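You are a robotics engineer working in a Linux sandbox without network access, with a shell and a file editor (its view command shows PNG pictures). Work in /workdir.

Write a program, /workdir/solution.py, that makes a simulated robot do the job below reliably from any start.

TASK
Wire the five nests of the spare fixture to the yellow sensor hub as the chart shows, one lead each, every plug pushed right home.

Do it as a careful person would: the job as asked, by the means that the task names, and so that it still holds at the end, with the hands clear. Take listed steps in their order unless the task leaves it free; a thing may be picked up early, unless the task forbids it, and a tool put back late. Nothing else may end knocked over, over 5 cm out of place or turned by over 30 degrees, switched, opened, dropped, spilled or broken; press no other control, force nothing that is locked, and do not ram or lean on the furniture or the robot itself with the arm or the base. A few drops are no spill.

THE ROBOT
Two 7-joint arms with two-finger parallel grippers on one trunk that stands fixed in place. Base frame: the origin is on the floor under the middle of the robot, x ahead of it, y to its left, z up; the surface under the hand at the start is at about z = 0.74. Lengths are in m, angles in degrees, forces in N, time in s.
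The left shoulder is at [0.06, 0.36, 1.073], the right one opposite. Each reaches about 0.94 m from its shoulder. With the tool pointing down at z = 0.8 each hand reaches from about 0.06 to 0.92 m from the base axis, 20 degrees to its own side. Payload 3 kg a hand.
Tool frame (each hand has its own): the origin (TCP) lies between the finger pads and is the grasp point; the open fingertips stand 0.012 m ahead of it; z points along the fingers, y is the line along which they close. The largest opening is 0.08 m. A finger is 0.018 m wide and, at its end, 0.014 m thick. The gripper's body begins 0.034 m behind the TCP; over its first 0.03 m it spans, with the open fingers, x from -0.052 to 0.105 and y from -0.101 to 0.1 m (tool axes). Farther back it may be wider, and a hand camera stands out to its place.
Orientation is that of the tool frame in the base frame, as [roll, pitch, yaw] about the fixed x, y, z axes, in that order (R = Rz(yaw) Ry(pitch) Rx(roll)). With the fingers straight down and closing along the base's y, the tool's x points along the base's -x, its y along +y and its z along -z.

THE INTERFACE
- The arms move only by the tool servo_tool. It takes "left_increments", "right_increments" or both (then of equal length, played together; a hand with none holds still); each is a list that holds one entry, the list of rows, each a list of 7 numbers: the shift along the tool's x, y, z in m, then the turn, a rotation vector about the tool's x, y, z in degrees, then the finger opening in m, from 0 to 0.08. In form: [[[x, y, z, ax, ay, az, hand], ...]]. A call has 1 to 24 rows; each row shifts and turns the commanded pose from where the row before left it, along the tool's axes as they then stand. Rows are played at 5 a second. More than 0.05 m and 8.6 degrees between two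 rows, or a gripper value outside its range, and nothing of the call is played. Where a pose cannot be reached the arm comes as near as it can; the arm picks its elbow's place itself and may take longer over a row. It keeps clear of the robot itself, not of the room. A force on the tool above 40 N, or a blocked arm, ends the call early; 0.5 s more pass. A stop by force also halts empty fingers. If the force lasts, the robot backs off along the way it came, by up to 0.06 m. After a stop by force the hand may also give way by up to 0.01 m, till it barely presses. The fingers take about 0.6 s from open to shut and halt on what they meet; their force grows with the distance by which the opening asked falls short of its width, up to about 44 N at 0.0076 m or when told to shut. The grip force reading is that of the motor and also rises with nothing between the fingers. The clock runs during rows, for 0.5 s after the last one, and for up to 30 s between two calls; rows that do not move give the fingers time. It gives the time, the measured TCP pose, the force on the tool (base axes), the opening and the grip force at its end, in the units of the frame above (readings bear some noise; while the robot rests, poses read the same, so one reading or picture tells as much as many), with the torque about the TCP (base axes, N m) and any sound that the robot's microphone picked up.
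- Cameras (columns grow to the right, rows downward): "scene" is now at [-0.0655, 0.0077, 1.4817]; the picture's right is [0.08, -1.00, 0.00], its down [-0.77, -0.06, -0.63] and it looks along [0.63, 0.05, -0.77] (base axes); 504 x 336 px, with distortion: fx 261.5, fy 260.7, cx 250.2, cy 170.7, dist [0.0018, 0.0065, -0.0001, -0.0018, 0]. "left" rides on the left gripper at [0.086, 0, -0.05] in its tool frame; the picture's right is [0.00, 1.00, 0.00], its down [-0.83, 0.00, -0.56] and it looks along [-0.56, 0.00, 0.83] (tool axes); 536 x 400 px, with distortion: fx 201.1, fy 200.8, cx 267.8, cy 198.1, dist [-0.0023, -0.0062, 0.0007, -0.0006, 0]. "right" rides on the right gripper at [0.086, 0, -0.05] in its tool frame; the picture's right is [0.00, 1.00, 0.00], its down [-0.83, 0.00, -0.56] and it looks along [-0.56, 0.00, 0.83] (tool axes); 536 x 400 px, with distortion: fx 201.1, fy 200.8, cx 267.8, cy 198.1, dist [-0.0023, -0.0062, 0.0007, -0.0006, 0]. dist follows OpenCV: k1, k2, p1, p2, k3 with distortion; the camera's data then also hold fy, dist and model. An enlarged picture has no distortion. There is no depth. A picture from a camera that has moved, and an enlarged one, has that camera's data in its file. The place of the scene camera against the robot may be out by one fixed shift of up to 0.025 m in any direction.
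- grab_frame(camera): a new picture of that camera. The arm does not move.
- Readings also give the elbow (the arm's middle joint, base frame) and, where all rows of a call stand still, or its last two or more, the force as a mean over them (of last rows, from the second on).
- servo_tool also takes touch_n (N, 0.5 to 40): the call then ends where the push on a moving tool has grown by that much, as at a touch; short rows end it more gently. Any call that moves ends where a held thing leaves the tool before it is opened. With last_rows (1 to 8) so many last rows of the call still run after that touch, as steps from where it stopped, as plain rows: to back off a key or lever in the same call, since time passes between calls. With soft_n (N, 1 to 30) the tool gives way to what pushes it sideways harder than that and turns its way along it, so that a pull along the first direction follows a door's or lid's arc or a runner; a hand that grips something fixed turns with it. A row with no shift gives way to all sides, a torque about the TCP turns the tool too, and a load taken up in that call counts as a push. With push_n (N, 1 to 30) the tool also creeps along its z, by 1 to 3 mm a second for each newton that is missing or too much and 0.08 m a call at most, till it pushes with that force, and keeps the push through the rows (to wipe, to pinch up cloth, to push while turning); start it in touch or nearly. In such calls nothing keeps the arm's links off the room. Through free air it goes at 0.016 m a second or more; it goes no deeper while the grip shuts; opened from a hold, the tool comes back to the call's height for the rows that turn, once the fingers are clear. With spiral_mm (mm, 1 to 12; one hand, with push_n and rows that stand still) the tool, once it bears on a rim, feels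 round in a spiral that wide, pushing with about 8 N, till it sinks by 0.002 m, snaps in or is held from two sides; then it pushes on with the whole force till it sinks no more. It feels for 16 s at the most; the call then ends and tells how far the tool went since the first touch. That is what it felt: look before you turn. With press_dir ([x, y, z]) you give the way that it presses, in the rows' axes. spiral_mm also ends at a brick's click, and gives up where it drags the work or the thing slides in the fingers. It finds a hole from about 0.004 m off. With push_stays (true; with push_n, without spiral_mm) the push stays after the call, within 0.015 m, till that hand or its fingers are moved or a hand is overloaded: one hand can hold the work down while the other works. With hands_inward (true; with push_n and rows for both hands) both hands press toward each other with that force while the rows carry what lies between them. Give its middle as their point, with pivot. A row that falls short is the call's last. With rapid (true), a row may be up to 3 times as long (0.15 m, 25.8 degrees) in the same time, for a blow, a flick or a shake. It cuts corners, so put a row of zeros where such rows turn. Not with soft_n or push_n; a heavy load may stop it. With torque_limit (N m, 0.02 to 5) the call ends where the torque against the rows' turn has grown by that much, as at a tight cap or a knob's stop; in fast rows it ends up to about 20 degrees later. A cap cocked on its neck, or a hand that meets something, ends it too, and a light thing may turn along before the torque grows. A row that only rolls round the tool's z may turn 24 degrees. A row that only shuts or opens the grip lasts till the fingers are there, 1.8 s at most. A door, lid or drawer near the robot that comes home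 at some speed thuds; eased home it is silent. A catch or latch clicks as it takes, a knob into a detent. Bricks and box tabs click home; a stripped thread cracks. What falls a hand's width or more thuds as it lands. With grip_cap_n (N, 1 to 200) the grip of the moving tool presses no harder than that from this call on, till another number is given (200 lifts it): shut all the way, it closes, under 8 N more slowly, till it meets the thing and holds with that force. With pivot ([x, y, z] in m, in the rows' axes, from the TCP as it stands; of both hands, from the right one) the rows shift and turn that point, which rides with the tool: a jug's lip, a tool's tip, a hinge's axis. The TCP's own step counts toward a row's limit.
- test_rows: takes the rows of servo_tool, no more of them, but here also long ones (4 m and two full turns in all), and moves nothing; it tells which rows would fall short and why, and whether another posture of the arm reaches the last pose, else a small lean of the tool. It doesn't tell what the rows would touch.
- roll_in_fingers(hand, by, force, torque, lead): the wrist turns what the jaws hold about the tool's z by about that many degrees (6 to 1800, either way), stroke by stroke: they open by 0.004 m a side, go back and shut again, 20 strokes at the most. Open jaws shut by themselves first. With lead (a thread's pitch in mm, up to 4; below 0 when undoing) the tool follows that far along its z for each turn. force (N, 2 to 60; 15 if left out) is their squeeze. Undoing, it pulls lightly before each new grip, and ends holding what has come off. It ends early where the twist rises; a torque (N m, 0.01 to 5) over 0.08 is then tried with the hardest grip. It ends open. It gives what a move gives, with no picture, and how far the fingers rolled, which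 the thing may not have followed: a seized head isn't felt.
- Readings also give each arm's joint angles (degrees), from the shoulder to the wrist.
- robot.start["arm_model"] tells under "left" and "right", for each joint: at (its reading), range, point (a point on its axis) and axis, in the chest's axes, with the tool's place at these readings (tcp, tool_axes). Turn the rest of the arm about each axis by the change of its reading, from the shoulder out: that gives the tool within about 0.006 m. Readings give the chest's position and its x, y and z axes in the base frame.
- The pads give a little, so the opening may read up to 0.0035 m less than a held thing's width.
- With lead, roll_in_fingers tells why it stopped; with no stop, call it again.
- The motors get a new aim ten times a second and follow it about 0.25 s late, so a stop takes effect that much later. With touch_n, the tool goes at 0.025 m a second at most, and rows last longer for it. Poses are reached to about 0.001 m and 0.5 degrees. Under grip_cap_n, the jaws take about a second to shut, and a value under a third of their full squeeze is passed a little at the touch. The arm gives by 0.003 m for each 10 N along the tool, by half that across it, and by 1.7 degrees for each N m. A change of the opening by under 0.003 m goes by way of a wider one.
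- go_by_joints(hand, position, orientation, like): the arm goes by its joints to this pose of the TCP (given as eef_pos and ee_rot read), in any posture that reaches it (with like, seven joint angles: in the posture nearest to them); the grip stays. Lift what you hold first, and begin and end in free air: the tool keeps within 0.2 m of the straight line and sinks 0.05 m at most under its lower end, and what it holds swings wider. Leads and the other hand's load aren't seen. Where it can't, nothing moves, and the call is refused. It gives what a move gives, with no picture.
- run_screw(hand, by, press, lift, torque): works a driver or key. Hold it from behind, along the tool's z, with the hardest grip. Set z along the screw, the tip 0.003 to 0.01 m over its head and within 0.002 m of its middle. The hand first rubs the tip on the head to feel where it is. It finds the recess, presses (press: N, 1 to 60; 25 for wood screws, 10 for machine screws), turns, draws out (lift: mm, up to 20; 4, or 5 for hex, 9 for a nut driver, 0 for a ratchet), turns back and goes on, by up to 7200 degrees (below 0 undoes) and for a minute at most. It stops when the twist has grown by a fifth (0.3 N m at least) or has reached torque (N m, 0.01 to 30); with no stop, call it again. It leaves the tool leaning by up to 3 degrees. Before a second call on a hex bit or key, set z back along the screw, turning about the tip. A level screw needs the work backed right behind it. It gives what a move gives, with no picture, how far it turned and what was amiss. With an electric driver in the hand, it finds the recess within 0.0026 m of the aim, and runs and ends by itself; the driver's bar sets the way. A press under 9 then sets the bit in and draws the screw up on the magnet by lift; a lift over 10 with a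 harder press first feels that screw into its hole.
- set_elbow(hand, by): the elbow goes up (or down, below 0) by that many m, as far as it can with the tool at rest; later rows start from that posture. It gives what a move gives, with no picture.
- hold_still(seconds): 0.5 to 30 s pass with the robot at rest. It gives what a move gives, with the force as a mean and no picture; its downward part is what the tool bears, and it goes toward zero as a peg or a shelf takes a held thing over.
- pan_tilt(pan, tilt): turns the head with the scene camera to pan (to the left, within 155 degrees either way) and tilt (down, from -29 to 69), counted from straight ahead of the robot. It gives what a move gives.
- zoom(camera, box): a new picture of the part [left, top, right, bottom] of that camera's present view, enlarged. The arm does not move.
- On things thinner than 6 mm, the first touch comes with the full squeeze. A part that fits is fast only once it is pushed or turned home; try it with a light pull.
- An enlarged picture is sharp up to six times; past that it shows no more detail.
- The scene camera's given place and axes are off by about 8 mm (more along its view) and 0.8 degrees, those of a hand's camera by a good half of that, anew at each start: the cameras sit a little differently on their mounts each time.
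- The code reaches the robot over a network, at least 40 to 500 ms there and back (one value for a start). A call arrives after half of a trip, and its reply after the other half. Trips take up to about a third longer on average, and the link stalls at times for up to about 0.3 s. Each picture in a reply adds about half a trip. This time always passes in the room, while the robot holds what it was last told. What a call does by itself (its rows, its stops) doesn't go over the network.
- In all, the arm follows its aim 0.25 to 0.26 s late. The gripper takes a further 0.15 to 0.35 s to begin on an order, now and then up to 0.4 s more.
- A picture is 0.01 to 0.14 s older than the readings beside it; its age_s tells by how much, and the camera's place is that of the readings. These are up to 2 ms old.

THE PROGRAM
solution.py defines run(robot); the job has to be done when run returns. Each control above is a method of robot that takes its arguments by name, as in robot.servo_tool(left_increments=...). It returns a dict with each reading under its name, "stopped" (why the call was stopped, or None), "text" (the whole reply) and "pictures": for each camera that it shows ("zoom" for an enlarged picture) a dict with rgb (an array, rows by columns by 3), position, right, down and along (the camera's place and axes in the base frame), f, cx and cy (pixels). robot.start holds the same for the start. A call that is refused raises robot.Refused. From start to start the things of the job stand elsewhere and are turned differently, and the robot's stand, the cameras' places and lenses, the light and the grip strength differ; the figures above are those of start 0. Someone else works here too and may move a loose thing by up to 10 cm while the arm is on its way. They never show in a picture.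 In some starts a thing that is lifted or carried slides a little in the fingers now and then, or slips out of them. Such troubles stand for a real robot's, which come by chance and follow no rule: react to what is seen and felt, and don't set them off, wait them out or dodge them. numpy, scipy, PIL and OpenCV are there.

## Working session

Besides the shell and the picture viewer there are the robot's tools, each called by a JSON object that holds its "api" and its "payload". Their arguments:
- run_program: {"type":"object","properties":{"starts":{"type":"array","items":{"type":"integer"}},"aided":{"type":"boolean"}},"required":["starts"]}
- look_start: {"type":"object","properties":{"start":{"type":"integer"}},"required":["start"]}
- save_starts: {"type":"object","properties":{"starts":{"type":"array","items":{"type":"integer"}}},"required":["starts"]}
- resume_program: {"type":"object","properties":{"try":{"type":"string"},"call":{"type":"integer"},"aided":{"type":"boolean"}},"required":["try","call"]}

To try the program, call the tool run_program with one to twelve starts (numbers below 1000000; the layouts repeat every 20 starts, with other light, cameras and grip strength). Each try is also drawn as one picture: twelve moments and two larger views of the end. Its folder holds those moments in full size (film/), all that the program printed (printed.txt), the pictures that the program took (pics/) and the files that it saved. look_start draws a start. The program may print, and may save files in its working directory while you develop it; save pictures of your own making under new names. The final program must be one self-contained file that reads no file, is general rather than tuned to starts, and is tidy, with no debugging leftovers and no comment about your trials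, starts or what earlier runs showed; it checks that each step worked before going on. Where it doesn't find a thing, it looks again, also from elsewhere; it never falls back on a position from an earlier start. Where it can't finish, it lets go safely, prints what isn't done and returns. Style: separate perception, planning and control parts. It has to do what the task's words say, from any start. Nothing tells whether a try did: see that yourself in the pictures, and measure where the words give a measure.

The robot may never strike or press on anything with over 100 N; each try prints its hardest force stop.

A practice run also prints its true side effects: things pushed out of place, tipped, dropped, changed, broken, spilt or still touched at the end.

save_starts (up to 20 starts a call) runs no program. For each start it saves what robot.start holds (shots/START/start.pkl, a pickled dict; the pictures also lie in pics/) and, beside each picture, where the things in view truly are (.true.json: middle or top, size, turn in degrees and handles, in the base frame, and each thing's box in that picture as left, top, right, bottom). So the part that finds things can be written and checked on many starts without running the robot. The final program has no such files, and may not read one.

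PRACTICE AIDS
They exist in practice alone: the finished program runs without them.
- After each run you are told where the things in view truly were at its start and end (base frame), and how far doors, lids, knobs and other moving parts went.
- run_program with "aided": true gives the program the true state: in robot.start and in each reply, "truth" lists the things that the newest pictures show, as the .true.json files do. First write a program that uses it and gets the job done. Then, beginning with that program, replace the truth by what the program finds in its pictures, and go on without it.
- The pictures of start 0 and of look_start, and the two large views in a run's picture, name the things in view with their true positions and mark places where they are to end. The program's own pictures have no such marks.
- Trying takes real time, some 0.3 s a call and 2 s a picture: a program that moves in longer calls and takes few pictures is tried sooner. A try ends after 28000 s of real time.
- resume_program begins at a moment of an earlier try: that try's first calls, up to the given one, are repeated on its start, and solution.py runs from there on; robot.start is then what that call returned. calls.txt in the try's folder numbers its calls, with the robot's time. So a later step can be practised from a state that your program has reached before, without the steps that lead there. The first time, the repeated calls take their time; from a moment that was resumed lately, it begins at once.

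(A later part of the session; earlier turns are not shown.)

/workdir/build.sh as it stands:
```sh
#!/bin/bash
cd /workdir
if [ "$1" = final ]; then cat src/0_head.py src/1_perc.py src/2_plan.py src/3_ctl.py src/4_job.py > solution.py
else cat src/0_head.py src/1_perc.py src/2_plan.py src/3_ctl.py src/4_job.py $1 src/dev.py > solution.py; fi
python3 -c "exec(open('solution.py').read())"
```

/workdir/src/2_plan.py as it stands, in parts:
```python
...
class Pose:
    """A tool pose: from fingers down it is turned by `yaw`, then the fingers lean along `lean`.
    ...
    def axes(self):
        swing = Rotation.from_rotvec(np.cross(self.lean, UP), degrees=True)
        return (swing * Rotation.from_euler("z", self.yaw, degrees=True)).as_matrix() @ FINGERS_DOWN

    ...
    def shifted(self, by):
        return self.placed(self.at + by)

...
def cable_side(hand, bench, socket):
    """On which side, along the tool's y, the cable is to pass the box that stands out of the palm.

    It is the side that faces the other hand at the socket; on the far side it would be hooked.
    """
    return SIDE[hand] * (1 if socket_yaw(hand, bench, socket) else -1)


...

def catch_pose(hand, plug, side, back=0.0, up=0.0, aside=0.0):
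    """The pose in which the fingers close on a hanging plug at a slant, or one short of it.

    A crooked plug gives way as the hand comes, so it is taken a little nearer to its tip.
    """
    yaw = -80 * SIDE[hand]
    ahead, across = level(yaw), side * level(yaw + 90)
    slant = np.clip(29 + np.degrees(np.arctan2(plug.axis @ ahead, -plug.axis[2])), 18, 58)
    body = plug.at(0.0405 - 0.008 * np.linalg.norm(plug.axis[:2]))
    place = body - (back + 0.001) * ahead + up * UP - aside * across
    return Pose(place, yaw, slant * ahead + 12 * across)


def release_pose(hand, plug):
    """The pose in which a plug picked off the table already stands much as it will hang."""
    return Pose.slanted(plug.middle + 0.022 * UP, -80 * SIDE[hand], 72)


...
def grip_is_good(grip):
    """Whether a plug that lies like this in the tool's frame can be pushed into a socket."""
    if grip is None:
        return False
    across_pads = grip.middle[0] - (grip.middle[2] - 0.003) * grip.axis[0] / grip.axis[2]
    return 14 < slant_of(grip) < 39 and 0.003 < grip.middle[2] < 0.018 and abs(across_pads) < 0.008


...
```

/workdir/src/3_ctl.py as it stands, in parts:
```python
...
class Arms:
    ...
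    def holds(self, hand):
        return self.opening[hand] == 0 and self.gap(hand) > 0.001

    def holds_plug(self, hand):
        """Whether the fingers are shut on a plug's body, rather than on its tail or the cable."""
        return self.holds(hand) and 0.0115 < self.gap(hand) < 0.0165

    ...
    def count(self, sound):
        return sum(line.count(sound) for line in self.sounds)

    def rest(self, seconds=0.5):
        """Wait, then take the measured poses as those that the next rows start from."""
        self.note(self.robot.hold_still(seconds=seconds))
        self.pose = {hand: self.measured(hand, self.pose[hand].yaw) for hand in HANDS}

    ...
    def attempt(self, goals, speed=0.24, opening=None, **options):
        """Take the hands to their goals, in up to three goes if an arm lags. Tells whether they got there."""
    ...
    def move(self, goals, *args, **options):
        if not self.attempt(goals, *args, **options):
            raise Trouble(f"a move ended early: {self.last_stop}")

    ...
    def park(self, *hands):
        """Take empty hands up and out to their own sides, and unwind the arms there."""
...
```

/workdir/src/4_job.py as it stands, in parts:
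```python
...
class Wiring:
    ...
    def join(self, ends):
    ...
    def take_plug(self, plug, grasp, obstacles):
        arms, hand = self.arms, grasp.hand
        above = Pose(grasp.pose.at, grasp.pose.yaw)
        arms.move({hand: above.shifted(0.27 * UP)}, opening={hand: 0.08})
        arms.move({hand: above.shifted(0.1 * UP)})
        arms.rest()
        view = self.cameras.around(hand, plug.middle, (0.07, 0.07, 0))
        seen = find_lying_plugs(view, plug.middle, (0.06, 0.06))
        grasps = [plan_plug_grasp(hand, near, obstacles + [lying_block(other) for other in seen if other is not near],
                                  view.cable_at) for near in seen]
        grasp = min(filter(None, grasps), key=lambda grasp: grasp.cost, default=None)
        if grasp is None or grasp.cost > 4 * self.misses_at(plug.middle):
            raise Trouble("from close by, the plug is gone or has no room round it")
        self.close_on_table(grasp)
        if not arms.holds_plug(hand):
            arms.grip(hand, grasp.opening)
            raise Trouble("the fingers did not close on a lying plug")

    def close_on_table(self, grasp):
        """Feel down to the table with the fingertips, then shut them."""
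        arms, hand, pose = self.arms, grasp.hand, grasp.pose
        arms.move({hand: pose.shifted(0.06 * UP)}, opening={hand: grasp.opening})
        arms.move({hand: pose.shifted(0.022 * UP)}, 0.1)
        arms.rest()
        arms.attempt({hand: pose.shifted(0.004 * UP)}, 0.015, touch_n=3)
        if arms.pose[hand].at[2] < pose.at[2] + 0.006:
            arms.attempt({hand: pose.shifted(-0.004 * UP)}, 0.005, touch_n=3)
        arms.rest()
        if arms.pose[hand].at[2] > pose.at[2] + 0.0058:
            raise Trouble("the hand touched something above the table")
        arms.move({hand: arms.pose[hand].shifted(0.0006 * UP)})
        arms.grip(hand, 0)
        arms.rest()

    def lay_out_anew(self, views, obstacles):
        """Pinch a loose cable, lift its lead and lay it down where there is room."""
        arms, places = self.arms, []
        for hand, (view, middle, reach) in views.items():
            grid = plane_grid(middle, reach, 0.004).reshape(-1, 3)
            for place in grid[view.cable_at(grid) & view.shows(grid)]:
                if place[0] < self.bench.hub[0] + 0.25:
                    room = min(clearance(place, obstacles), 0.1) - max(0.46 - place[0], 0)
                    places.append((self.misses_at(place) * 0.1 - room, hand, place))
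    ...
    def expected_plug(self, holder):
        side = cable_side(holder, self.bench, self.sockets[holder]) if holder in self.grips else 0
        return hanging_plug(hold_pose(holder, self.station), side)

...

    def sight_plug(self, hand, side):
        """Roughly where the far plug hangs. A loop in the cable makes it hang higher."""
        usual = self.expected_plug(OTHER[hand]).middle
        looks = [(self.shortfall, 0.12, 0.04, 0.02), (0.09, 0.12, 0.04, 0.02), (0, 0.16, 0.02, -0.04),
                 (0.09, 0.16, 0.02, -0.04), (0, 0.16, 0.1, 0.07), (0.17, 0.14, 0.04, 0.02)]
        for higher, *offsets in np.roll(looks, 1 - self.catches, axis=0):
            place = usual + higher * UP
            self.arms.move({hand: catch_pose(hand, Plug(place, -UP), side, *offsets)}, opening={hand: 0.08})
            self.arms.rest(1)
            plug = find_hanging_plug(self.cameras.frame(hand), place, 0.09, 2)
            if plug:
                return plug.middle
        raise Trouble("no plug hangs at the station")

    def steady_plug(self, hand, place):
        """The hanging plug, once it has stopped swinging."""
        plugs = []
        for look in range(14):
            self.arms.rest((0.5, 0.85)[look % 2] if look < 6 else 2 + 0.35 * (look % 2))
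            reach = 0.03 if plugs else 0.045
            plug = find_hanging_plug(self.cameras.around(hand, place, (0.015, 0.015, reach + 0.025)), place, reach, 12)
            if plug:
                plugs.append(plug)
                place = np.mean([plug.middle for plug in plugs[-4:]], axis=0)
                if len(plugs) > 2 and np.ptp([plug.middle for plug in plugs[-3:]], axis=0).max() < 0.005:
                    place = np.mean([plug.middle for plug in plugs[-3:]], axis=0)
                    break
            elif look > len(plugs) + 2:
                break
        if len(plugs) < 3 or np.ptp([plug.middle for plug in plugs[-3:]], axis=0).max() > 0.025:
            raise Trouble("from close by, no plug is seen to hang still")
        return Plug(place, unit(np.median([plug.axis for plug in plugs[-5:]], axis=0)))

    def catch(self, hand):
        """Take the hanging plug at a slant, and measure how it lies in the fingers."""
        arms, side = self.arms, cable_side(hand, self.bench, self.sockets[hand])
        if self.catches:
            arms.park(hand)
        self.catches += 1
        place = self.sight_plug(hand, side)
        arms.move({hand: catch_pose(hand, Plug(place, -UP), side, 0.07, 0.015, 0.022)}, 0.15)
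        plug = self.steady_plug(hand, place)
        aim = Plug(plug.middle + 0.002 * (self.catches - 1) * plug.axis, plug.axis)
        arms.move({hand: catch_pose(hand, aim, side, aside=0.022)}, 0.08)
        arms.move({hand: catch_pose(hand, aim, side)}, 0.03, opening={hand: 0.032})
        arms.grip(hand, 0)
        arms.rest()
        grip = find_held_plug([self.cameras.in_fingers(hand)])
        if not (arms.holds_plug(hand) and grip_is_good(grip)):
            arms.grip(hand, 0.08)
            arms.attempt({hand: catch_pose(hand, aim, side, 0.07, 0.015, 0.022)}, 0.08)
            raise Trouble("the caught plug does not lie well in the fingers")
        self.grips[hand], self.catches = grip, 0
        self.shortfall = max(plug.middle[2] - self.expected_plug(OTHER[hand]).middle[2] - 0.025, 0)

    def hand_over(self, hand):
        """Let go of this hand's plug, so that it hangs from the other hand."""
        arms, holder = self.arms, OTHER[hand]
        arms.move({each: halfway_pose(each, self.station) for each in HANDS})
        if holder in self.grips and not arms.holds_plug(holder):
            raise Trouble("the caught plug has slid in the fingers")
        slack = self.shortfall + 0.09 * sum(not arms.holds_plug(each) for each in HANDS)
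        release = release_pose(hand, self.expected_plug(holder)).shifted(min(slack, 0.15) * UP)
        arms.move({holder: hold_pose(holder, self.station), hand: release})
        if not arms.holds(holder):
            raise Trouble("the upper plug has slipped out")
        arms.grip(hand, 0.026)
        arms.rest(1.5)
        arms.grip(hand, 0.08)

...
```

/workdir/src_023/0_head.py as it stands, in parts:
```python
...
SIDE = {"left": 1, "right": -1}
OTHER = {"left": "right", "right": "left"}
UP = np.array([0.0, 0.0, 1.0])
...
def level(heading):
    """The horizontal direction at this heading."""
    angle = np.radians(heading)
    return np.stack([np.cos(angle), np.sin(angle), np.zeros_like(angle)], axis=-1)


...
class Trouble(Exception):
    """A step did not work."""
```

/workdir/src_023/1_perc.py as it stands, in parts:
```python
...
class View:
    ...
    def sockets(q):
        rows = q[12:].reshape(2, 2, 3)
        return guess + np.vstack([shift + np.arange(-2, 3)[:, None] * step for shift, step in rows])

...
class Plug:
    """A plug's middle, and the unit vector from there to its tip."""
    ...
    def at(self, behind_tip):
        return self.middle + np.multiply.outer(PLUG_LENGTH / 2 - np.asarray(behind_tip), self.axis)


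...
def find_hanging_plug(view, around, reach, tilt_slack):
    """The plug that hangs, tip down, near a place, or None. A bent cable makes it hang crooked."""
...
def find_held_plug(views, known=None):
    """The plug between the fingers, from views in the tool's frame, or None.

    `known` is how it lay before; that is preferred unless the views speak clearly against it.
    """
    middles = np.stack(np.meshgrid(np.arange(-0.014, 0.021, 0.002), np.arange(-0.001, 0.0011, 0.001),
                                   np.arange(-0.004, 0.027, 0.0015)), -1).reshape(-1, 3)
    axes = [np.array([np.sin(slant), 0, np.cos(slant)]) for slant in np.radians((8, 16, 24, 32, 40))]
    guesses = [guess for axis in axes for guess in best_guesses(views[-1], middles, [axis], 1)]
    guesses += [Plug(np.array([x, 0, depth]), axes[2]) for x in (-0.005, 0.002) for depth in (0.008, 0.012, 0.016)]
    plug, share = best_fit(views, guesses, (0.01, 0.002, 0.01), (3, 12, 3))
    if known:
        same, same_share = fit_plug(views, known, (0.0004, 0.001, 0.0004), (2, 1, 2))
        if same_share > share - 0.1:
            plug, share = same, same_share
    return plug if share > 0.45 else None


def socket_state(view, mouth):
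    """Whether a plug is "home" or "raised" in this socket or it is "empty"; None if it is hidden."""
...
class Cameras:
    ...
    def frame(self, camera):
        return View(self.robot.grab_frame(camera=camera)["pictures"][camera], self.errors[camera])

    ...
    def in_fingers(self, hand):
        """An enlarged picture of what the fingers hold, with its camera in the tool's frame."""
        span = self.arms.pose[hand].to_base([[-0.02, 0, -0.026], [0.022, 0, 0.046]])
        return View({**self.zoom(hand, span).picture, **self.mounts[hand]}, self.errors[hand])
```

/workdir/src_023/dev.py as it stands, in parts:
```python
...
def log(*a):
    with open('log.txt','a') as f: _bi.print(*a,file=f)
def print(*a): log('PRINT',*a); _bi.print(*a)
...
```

```bash
cd /workdir && sed -n 44,82p runs/024_start98/log.txt | cut -c1-150 | grep -v "^#.*steady" | sed "s/'//g"; sed -n 348,366p runs/024_start98/log.txt | cut -c1-170| sed "s/'//g"; echo; sed -n 294,306p runs/024_start84/log.txt | cut -c1-170| sed "s/'//g"; echo;  sed -n 508,520p runs/024_start93/log.txt | cut -c1-170| sed "s/'//g"
```

```text
 HANG 0070 [562.8, 206.0, 1005.7] err[-0.2, -0.0, -0.3] ax[-0.0, -0.01] 
#71 t151.5 catch/glide  R9 [585,201,1018] F[-1,-1,0] g79.8 J[34,35,9,81,27,50,-53]
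#72 t154.4 catch/glide  R8 [564,205,1018] F[-2,-1,0] g32.2 J[35,32,10,86,28,48,-52]
#73 t156.0 catch/grip  R3 [564,205,1018] F[0,1,0] g14.2 J[35,32,10,86,28,48,-52]
 HELD 0075 right [6.8, -0.5, 15.5] slant 28.2 tilt 11 true [6.4, 0.6, 15.2] tilt 11
#77 t163.9 hand_over/glide  L22 [534,398,1210] F[1,0,0] g13.6 J[54,-52,-57,134,-1,51,-154] R22 [532,138,1210] F[-1,0,-1] g14.4 J[26,2,20,113,27,19,-13
#78 t169.0 hand_over/glide  L22 [520,214,1084] F[0,-1,0] g13.6 J[78,-46,-72,146,44,35,-111] R22 [557,300,1439] F[-1,-1,0] g14.4 J[41,30,18,53,-23,27,-
#79 t170.6 hand_over/grip  L3 [520,214,1084] F[0,0,0] g25.8 J[78,-46,-72,146,44,35,-111]
#81 t174.8 hand_over/grip  L3 [520,214,1083] F[1,1,0] g79.6 J[78,-46,-72,146,44,35,-111]
#83 t178.8 catch/sight_plug/glide  L11 [479,329,1113] F[0,0,0] g79.6 J[32,-39,-33,150,7,45,-82]
   TEXT heard: thud, thud
 HANG 0085 [541.7, 324.7, 1030.7] err[41.2, -33.3, -14.1] ax[0.53, 0.07] exp[519.6, 213.4, 1061.7] 
#86 t183.1 catch/glide  L6 [508,390,1059] F[-1,0,0] g79.6 J[36,-30,-47,148,10,40,-95]
 HANG 0088 [502.2, 344.3, 1037.6] err[-32.0, 198.5, -4.4] ax[-0.21, 0.16] 
 HANG 0090 None [([0.542, 0.374, 1.035], 32)]
 HANG 0092 None [([0.541, 0.365, 1.032], 30)]
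 HANG 0094 None [([0.526, 0.232, 1.021], 12)]
 HANG 0096 [501.7, 320.9, 1034.1] err[-24.7, 134.4, 4.3] ax[-0.37, 0.48] 
 HANG 0098 None [([0.545, 0.288, 1.02], 18)]
PRINT nest 3 to hub E: from close by, no plug is seen to hang still
#100 t196.6 catch/park/glide  L8 [450,500,1099] F[0,0,0] g79.6 J[19,-30,-35,139,-18,67,-94]
#101 t198.2 catch/park go_by_joints{hand: left} L0 [450,500,1100] F[0,-1,0] g79.6 J[-6,-25,-11,139,-5,65,-105]
#103 t201.8 catch/sight_plug/glide  L9 [479,329,1198] F[-1,0,0] g79.6 J[5,-35,-9,140,24,60,-92]
 HANG 0105 None [([0.534, 0.261, 1.02], 15)]
#106 t205.6 catch/sight_plug/glide  L6 [531,380,1086] F[0,0,0] g79.6 J[8,-19,-17,141,31,48,-108]
 HANG 0108 [542.7, 269.4, 1016.0] err[1.6, -21.6, -5.0] ax[-0.05, -0.05] exp[519.6, 213.4, 1055.5] 
#109 t209.5 catch/glide  L5 [509,335,1043] F[0,1,0] g79.6 J[11,-21,-14,150,35,39,-108]
 HANG 0111 [543.8, 294.8, 1021.5] err[0.7, 0.1, -0.5] ax[-0.1, 0.28] 
 HANG 0113 [542.4, 257.0, 1020.8] err[0.3, 1.2, -0.2] ax[-0.11, 0.2] 
 HANG 0115 [543.6, 257.7, 1020.8] err[0.4, 2.9, -0.1] ax[-0.11, 0.2] 
 HANG 0117 [543.7, 239.1, 1022.1] err[0.6, 0.2, 0.1] ax[-0.11, 0.16] 
 HANG 0119 [547.3, 240.7, 1021.9] err[1.2, -1.2, -0.1] ax[-0.1, 0.15] 
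 HANG 0121 [542.8, 245.8, 1019.9] err[2.7, -6.9, -1.0] ax[-0.15, 0.28] 
 HANG 0123 [550.0, 251.0, 1021.4] err[0.9, -1.8, 0.4] ax[-0.1, 0.18] 
 HANG 0125 [536.4, 266.7, 1020.9] err[0.3, -1.1, -0.1] ax[-0.12, 0.22] 
 HANG 0127 [536.5, 266.4, 1020.8] err[0.4, -1.4, -0.2] ax[-0.12, 0.21] 
 HANG 0129 [536.4, 266.6, 1020.8] err[0.3, -1.2, -0.1] ax[-0.12, 0.22] 
#130 t235.2 catch/glide  L10 [515,261,1028] F[-1,0,0] g79.6 J[11,-17,0,149,24,32,-88]
#131 t238.1 catch/glide  L8 [537,265,1028] F[1,0,1] g31.7 J[10,-13,-1,146,24,32,-89]
#488 t1001.3 catch/glide  L9 [507,215,1059] F[-1,0,0] g80.0 J[48,-25,-34,150,11,28,-74]
#489 t1004.4 catch/glide  L8 [529,219,1058] F[0,0,0] g32.3 J[50,-21,-36,147,13,29,-77]
#490 t1006.2 catch/grip  L3 [529,219,1058] F[0,1,0] g14.1 J[50,-21,-36,147,13,28,-77]
 HELD 0492 left [6.5, -0.3, 10.9] slant 26.4 tilt 10 true [5.4, -0.5, 11.2] tilt 10
#494 t1012.7 carry/glide  L15 [531,308,1120] F[0,0,0] g14.1 J[46,-25,-41,133,0,57,-98] R15 [547,216,1310] F[0,0,0] g14.1 J[30,11,21,91,-13,23,-113]
#495 t1016.4 carry/glide  L15 [532,397,1180] F[1,0,0] g14.0 J[51,-21,-52,115,-4,82,-126] R15 [533,136,1180] F[-1,1,0] g14.1 J[31,4,15,111,-7,25,-63]
#496 t1020.0 carry/glide  L15 [550,273,1126] F[1,0,0] g0.1 J[61,-11,-50,117,-1,75,-142] R15 [499,35,1126] F[0,0,0] g14.1 J[28,-5,14,124,-3,37,-13]
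   TEXT stopped in row 15 (left hand): the held thing left the tool; the commanded pose is now the measured one
PRINT nest 1 to hub D: a move ended early: stopped in row 15 (left hand): the held thing left the tool; the commanded pose is now the measured one
#499 t1026.2 hold_up/park/glide  L16 [450,500,1101] F[1,-1,0] g79.9 J[28,-33,-41,138,-23,69,-90]
#500 t1028.0 hold_up/park go_by_joints{hand: left} L0 [450,500,1100] F[0,1,0] g79.9 J[-6,-25,-11,139,-5,64,-105]
#502 t1034.3 hold_up/lift/glide {touch_n: 5} R11 [500,35,1226] F[1,0,-1] g14.1 J[28,-8,13,112,-1,52,-15]
#503 t1037.4 hold_up/lift/glide {touch_n: 5} R6 [499,35,1280] F[0,1,-1] g14.1 J[27,-5,18,99,-17,68,-8]
#504 t1042.3 hold_up/glide  R21 [529,166,1360] F[0,0,-1] g14.1 J[30,6,20,86,-14,45,-87]
#505 t1047.2 hold_up/glide  R21 [559,298,1440] F[0,-1,0] g14.2 J[35,32,29,53,-31,28,-162]
#506 t1049.6 catch/sight_plug/glide  L9 [479,329,1107] F[-1,0,0] g79.9 J[8,-32,-11,150,28,48,-98]
 HANG 0508 [552.7, 264.2, 1007.8] err[3.6, -6.7, -5.2] ax[-0.13, 0.03] exp[519.6, 213.4, 1055.5] 
#509 t1053.7 catch/glide  L6 [518,330,1034] F[0,0,0] g79.9 J[14,-18,-15,149,37,38,-109]
 HANG 0511 [548.9, 270.0, 1012.2] err[-0.2, -1.0, -0.8] ax[-0.07, -0.04] 

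#405 t949.1 pick/take_plug/close_on_table/glide {touch_n: 3} L12 [674,360,756] F[0,0,0] g28.3 J[10,41,-10,110,13,29,-195]
#406 t952.4 pick/take_plug/close_on_table/glide {touch_n: 3} L17 [673,360,752] F[-2,1,0] g28.4 J[10,41,-9,110,13,29,-195]
   TEXT stopped in row 12 (left hand): touch
#409 t956.3 pick/take_plug/close_on_table/glide  L2 [673,360,752] F[-1,0,-1] g28.3 J[10,41,-9,110,13,29,-195]
#410 t958.1 pick/take_plug/close_on_table/grip  L3 [673,360,752] F[0,0,0] g13.9 J[10,41,-9,110,13,29,-195]
#412 t963.4 pick/lift/glide {touch_n: 5} L11 [674,359,820] F[0,0,0] g0.0 J[10,33,-10,112,10,35,-193]
   TEXT stopped in row 7 (left hand): the held thing left the tool; the commanded pose is now the measured one
PRINT nest 1 to hub D: the lead has slipped out
#415 t968.7 pick/park/rise/glide  L9 [674,360,1030] F[0,0,0] g0.0 J[10,13,-11,107,3,59,-188]
#416 t974.9 pick/park/glide  L24 [450,500,1100] F[0,0,0] g79.2 J[0,-25,-18,139,-8,65,-102] R24 [451,-500,1099] F[0,0,0] g79.8 J[-6,-25,-11,139,-5,64,-105]
 LYING 0418 5 of 4 [[787, 293] h-18 err[7.6, 4.7, -1.1], [691, 365] h-7 err[4.3, 3.7, -1.0], [714, 280] h-22 err[6.5, 4.1, -1.1], [760, 388] h-9 err[5.8, 4.4, -1.1
 LYING 0418 1 of 0 [[519, -199] h167 err[35.4, -11.3, -43.0]]
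#419 t982.0 pick/take_plug/glide  L14 [615,397,1061] F[0,-1,0] g79.2 J[13,2,-17,117,0,60,-148]

#698 t1363.5 catch/glide  L8 [622,-204,972] F[-1,0,0] g80.0 J[34,48,9,64,17,60,-46]
#699 t1366.5 catch/glide  L8 [599,-209,972] F[0,0,0] g32.3 J[35,44,10,70,17,56,-46]
#700 t1368.1 catch/grip  L3 [598,-209,972] F[0,-1,0] g13.8 J[35,44,10,70,17,56,-46]
 HELD 0702 left [4.0, 0.4, 11.0] slant 23.9 tilt 13 true [3.2, -0.3, 11.2] tilt 14
#704 t1375.8 hand_over/glide  L23 [581,-99,1209] F[0,0,0] g13.8 J[14,4,27,109,31,23,-138] R23 [582,-357,1210] F[-1,0,0] g13.9 J[66,-46,-62,129,-1,46,-153]
#705 t1379.6 hand_over/glide  L22 [604,-229,1397] F[1,0,0] g13.8 J[26,22,26,71,-10,22,-164] R22 [572,-208,1102] F[1,1,-1] g0.2 J[87,-44,-76,138,36,32,-116]
   TEXT stopped in row 17 (right hand): the held thing left the tool; the commanded pose is now the measured one
PRINT nest 5 to hub C: a move ended early: stopped in row 17 (right hand): the held thing left the tool; the commanded pose is now the measured one
#708 t1385.7 hold_up/park/glide  R17 [449,-501,1099] F[0,0,0] g80.0 J[26,-33,-40,139,-22,68,-91]
#709 t1387.5 hold_up/park go_by_joints{hand: right} R0 [450,-500,1100] F[1,0,0] g80.0 J[-7,-25,-11,139,-5,65,-105]
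#711 t1390.1 hold_up/glide  L5 [606,-257,1440] F[1,0,0] g13.8 J[32,30,24,55,-19,26,-172]
#712 t1392.7 catch/sight_plug/glide  R10 [526,-289,1107] F[0,0,0] g80.0 J[11,-23,-8,143,31,44,-96]
 HANG 0714 [540.7, -136.5, 1076.3] err[9.7, 18.5, -1.7] ax[-0.02, -0.04] exp[566.7, -174.9, 1055.5] 
```

```bash
cd /workdir && cat > t19.py <<'EOF'
import glob,re,numpy as np
R=[]
for f in sorted(glob.glob('runs/0[12]*/log.txt')):
    if f[5:8]<'016': continue
    L=open(f).read().split('\n')
    for i,l in enumerate(L):
        if l.startswith(' HELD') and i+1<len(L) and 'push_home' in L[i+1]:
            m=re.search(r'slant ([\d.]+)',l); z=eval(re.search(r'\[.*?\]',l).group())
            blk=[]
            for k in L[i+1:]:
                if k.startswith('#') and 'push_home' not in k: break
                blk.append(k)
            s=' '.join(blk); ok='withdraw' in k
            ts=[float(x) for x in re.findall(r' t([\d.]+) ',s)]
            R.append((float(m.group(1)),z[2],ok,"push_n': 30" in s,ts[-1]-ts[0],f[5:16]+l[5:10]))
A=np.array([r[:5] for r in R],float); print(len(A),A[:,2].sum())
for lo,hi in((0,22),(22,25),(25,28),(28,30),(30,32),(32,34),(34,45)):
    m=(A[:,0]>=lo)&(A[:,0]<hi); print('slant',lo,hi,m.sum(),'fail',int((1-A[m,2]).sum()),'30N',int(A[m,3].sum()),A[m,4].mean().round(1))
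for lo,hi in((0,9),(9,11),(11,13),(13,15),(15,20)):
    m=(A[:,1]>=lo)&(A[:,1]<hi); print('z',lo,hi,m.sum(),'fail',int((1-A[m,2]).sum()),'30N',int(A[m,3].sum()),A[m,4].mean().round(1))
print([r for r in R if not r[2]])
EOF
python3 t19.py
```

```text
478 419.0
slant 0 22 8 fail 3 30N 1 16.7
slant 22 25 55 fail 7 30N 0 16.9
slant 25 28 252 fail 30 30N 3 16.5
slant 28 30 126 fail 13 30N 2 16.6
slant 30 32 30 fail 4 30N 0 16.8
slant 32 34 4 fail 1 30N 1 16.5
slant 34 45 3 fail 1 30N 0 18.1
z 0 9 5 fail 0 30N 0 15.3
z 9 11 63 fail 0 30N 0 15.7
z 11 13 220 fail 18 30N 3 16.5
z 13 15 122 fail 26 30N 3 17.6
z 15 20 68 fail 15 30N 1 16.2
[(24.6, 11.5, False, False, 22.100000000000023, '020_start31 0108'), (25.4, 11.7, False, False, 16.299999999999955, '020_start31 0121'), (25.6, 11.8, False, False, 16.19999999999999, '020_start31 0132'), (28.4, 11.1, False, False, 22.69999999999999, '020_start31 0197'), (28.2, 11.3, False, False, 16.600000000000023, '020_start31 0210'), (28.9, 11.2, False, False, 16.100000000000023, '020_start31 0221'), (27.1, 11.7, False, False, 20.700000000000045, '020_start31 0264'), (27.8, 11.7, False, False, 16.40000000000009, '020_start31 0276'), (27.9, 11.7, False, False, 16.0, '020_start31 0287'), (30.5, 14.3, False, False, 25.299999999999955, '020_start31 0371'), (30.4, 14.2, False, False, 18.5, '020_start31 0385'), (35.0, 13.3, False, False, 16.600000000000023, '020_start31 0397'), (30.2, 13.5, False, False, 24.90000000000009, '020_start31 0438'), (30.1, 13.5, False, False, 18.5, '020_start31 0452'), (29.6, 13.6, False, False, 16.40000000000009, '020_start31 0464'), (19.3, 16.2, False, False, 19.5, '020_start37 0110'), (21.8, 16.5, False, False, 15.299999999999983, '020_start37 0122'), (21.7, 16.5, False, False, 15.000000000000028, '020_start37 0133'),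 (28.4, 13.1, False, False, 22.100000000000023, '020_start37 0174'), (26.7, 14.5, False, False, 16.899999999999977, '020_start37 0188'), (29.7, 14.6, False, False, 14.900000000000034, '020_start37 0200'), (27.7, 15.2, False, False, 23.200000000000045, '020_start37 0241'), (27.5, 15.1, False, False, 17.500000000000057, '020_start37 0255'), (29.0, 16.0, False, False, 15.300000000000068, '020_start37 0267'), (24.5, 11.9, False, False, 20.5, '020_start37 0308'), (25.8, 11.9, False, False, 15.200000000000045, '020_start37 0321'), (25.6, 12.0, False, False, 14.899999999999977, '020_start37 0332'), (26.1, 15.5, False, False, 22.5, '020_start37 0373'), (26.1, 15.5, False, False, 16.899999999999977, '020_start37 0387'), (26.5, 15.5, False, False, 15.299999999999955, '020_start37 0399'), (26.9, 14.1, False, False, 22.5, '020_start37 0440'), (25.7, 13.9, False, False, 16.899999999999977, '020_start37 0454'), (28.8, 14.1, False, False, 15.199999999999932, '020_start37 0466'), (26.1, 14.4, False, False, 21.899999999999977, '020_start37 0507'), (23.5, 14.1, False, False, 16.90000000000009, '020_start37 0521'), (26.8, 14.4, False, False, 14.799999999999955, '020_start37 0533'), (25.3, 14.1, False, False, 21.90000000000009, '020_start37 0602'), (23.3, 13.9, False, False, 15.5, '020_start37 0616'), (26.0, 14.1, False, False, 15.0, '020_start37 0627'), (25.7, 15.5, False, False, 22.59999999999991, '020_start37 0680'), (25.6, 15.6, False, False, 16.5, '020_start37 0694'), (26.2, 15.6, False, False, 15.099999999999909, '020_start37 0706'), (24.8, 15.9, False, False, 23.299999999999955, '020_start37 0747'), (26.4, 16.0, False, False, 15.599999999999909, '020_start37 0761'), (26.9, 16.0, False, False, 14.900000000000091, '020_start37 0772'), (24.7, 14.1, False, False, 20.700000000000045, '020_start37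 0819'), (25.1, 14.2, False, False, 15.099999999999909, '020_start37 0832'), (25.1, 14.1, False, False, 14.899999999999864, '020_start37 0843'), (28.5, 11.9, False, False, 22.200000000000045, '020_start37 0894'), (26.4, 11.7, False, False, 17.09999999999991, '020_start37 0908'), (29.0, 11.9, False, False, 14.900000000000091, '020_start37 0920'), (24.7, 13.9, False, False, 22.300000000000182, '020_start37 0984'), (25.5, 13.9, False, False, 15.099999999999909, '020_start37 0998'), (25.0, 14.0, False, False, 15.199999999999818, '020_start37 1009'), (28.1, 14.5, False, False, 17.0, '020_start39 0222'), (28.5, 12.4, False, True, 18.09999999999991, '023_start69 0662'), (28.5, 12.2, False, True, 18.200000000000045, '023_start69 0679'), (27.9, 12.0, False, True, 27.399999999999864, '023_start69 0695'), (33.1, 14.9, False, True, 19.0, '023_start69 1060')]
```

```bash
cd /workdir && cp -r src src_024 && python3 - <<'EOF'
def sub(f,a,b):
    s=open(f).read(); assert s.count(a)==1,(f,a,s.count(a)); open(f,'w').write(s.replace(a,b))
C,J,P,V='src/3_ctl.py','src/4_job.py','src/2_plan.py','src/1_perc.py'
sub(V,'''    guesses += [Plug(np.array([x, 0, depth]), axes[2]) for x in (-0.005, 0.002) for depth in (0.008, 0.012, 0.016)]
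''','''    guesses += [Plug(np.array([x, 0, depth]), axes[2]) for x in (-0.005, 0.002) for depth in (0.008, 0.012, 0.016)]
    guesses += [Plug(np.array([x, 0, depth]), axes[3]) for x in (-0.011, -0.005, 0.008) for depth in (0.008, 0.013)]
''')
sub(V,'''    return plug if share > 0.45 else None


def socket_state''','''    return plug if share > (0.45 if len(views) > 1 else 0.65) else None


def socket_state''')
a=open(P).read(); i=a.index('def catch_pose('); j=a.index('def release_pose(')
a=a[:i]+'''def catch_pose(hand, plug, side, back=0.0, up=0.0, aside=0.0, retries=0):
    """The pose in which the fingers close on a hanging plug at a slant, or one short of it.

    A crooked plug gives way as the hand comes, so it is taken a little nearer to its tip.
    Each retry goes nearer still, and keeps the wrist farther from the cable.
    """
    yaw = -80 * SIDE[hand]
    ahead, across = level(yaw), side * level(yaw + 90)
    slant = np.clip(29 + np.degrees(np.arctan2(plug.axis @ ahead, -plug.axis[2])), 23 + 3 * retries, 58)
    body = plug.at(0.0405 - 0.008 * np.linalg.norm(plug.axis[:2]) - 0.0015 * retries)
    return Pose(body - (back + 0.001) * ahead + up * UP - aside * across, yaw, slant * ahead + 12 * across)


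'''+a[j:]; open(P,'w').write(a)
a=open(J).read(); i=a.index('    def close_on_table('); j=a.index('    def lay_out_anew(')
a=a[:i]+'''    def close_on_table(self, grasp, lowest):
        """Lower the fingertips to this height over the table, or till they touch it, and shut them."""
        arms, hand, pose = self.arms, grasp.hand, grasp.pose
        arms.move({hand: pose.shifted(0.06 * UP)}, opening={hand: grasp.opening})
        arms.move({hand: pose.shifted(0.022 * UP)}, 0.1)
        for height, speed in ((0.006, 0.015), (lowest, 0.005)):
            arms.rest()
            if not arms.attempt({hand: pose.shifted(height * UP)}, speed, touch_n=3):
                if arms.pose[hand].at[2] > pose.at[2] + 0.0058:
                    raise Trouble("the hand touched something above the table")
                arms.move({hand: arms.pose[hand].shifted(0.0006 * UP)})
                break
        arms.grip(hand, 0)
        arms.rest()

'''+a[j:]; open(J,'w').write(a)
sub(J,'''        self.close_on_table(grasp)
        if not arms.holds_plug''','''        self.close_on_table(grasp, 0.001)
        if not arms.holds_plug''')
sub(J,'''        self.close_on_table(grasp)
        if not arms.holds(''','''        self.close_on_table(grasp, -0.004)
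        if not arms.holds(''')
a=open(J).read(); i=a.index('    def sight_plug('); j=a.index('    def steady_plug(')
a=a[:i]+'''    def sight_plug(self, hand, side, retries):
        """Roughly where the far plug hangs. A loop in the cable makes it hang higher."""
        usual = self.expected_plug(OTHER[hand]).middle
        looks = [(self.shortfall, 0.12, 0.04, 0.02), (0.09, 0.12, 0.04, 0.02), (0, 0.16, 0.02, -0.04),
                 (0.09, 0.16, 0.02, -0.04), (0, 0.16, 0.1, 0.07), (0.17, 0.14, 0.04, 0.02)]
        for higher, *offsets in looks[retries:] + looks[:retries]:
            place = usual + higher * UP
            self.arms.move({hand: catch_pose(hand, Plug(place, -UP), side, *offsets)}, opening={hand: 0.08})
            self.arms.rest(1)
            plug = find_hanging_plug(self.cameras.frame(hand), place, 0.09, 2)
            if plug:
                return plug.middle
        raise Trouble("no plug hangs at the station")

'''+a[j:]
i=a.index('    def catch('); j=a.index('    def hand_over(')
a=a[:i]+'''    def catch(self, hand):
        """Take the hanging plug at a slant, and measure how it lies in the fingers."""
        arms, side, retries = self.arms, cable_side(hand, self.bench, self.sockets[hand]), self.catches
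        self.catches += 1
        if retries:
            arms.park(hand)
        place = self.sight_plug(hand, side, retries)
        close_by = catch_pose(hand, Plug(place, -UP), side, 0.07, 0.015, 0.022)
        arms.move({hand: close_by}, 0.15)
        plug = self.steady_plug(hand, place)
        arms.move({hand: catch_pose(hand, plug, side, aside=0.022, retries=retries)}, 0.08)
        arms.move({hand: catch_pose(hand, plug, side, retries=retries)}, 0.03, opening={hand: 0.032})
        arms.grip(hand, 0)
        arms.rest()
        grip = find_held_plug([self.cameras.in_fingers(hand)])
        if not (arms.holds_plug(hand) and grip_is_good(grip)):
            arms.grip(hand, 0.08)
            arms.attempt({hand: close_by}, 0.08)
            raise Trouble("the caught plug does not lie well in the fingers")
        self.grips[hand], self.catches = grip, 0
        self.shortfall = max(plug.middle[2] - self.expected_plug(OTHER[hand]).middle[2] - 0.025, 0)

'''+a[j:]; open(J,'w').write(a)
EOF
./build.sh; grep -h "out of reach" -B1 runs/024_start{84,95}/log.txt | cut -c1-220; grep -h " CAL " runs/024_*/log.txt | cut -c1-60
```

```text
#263 t609.5 plug_in/push_home/press {'push_n': 22, 'spiral_mm': 4} L8 [481,28,803] F[-1,1,1] g14.6 J[7,28,28,130,-95,27,119]
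   TEXT left hand out of reach, approached as far as the arm can: row 8 (row 8: joint 7 at its end (1 is at the shoulder); short by 0.0 m and 0.0 degrees)
--
#167 t362.0 plug_in/withdraw/glide {'touch_n': 4} R9 [395,-238,836] F[1,-1,0] g27.9 J[-79,32,82,161,-99,31,92]
   TEXT right hand out of reach, approached as far as the arm can: row 5 (row 5: the arm would meet the robot's body; short by 0.009 m and 6.0 degrees)
 CAL ([[567.8, -39.1, 774.7], [483.1, -29.3, 774.7]], {'left
 CAL ([[618.7, 10.0, 774.2], [533.7, 19.7, 774.2]], {'left':
 CAL ([[617.9, -40.0, 773.9], [532.8, -30.1, 773.7]], {'left
 CAL ([[568.1, -89.2, 774.6], [483.4, -79.3, 774.7]], {'left
 CAL ([[566.9, 10.5, 774.5], [482.0, 20.5, 774.9]], {'left':
 CAL ([[518.2, -40.0, 773.7], [433.1, -30.2, 773.7]], {'left
 CAL ([[617.4, -139.9, 774.3], [532.7, -130.1, 774.4]], {'le
 CAL ([[618.7, -89.5, 774.2], [533.8, -79.6, 774.5]], {'left
 CAL ([[518.6, -140.4, 773.9], [433.5, -130.4, 773.8]], {'le
 CAL ([[668.0, -90.7, 773.8], [583.0, -80.6, 773.9]], {'left
 CAL ([[568.0, -40.3, 773.7], [482.9, -30.4, 773.7]], {'left
 CAL ([[618.2, 9.7, 773.7], [533.2, 19.5, 773.8]], {'left': 
```

```bash
cd /workdir && sed -i 's/(0.45 if len(views) > 1 else 0.65)/(0.45 if len(views) > 1 else 0.6)/' src/1_perc.py && ./build.sh
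```

```text
(no output)
```

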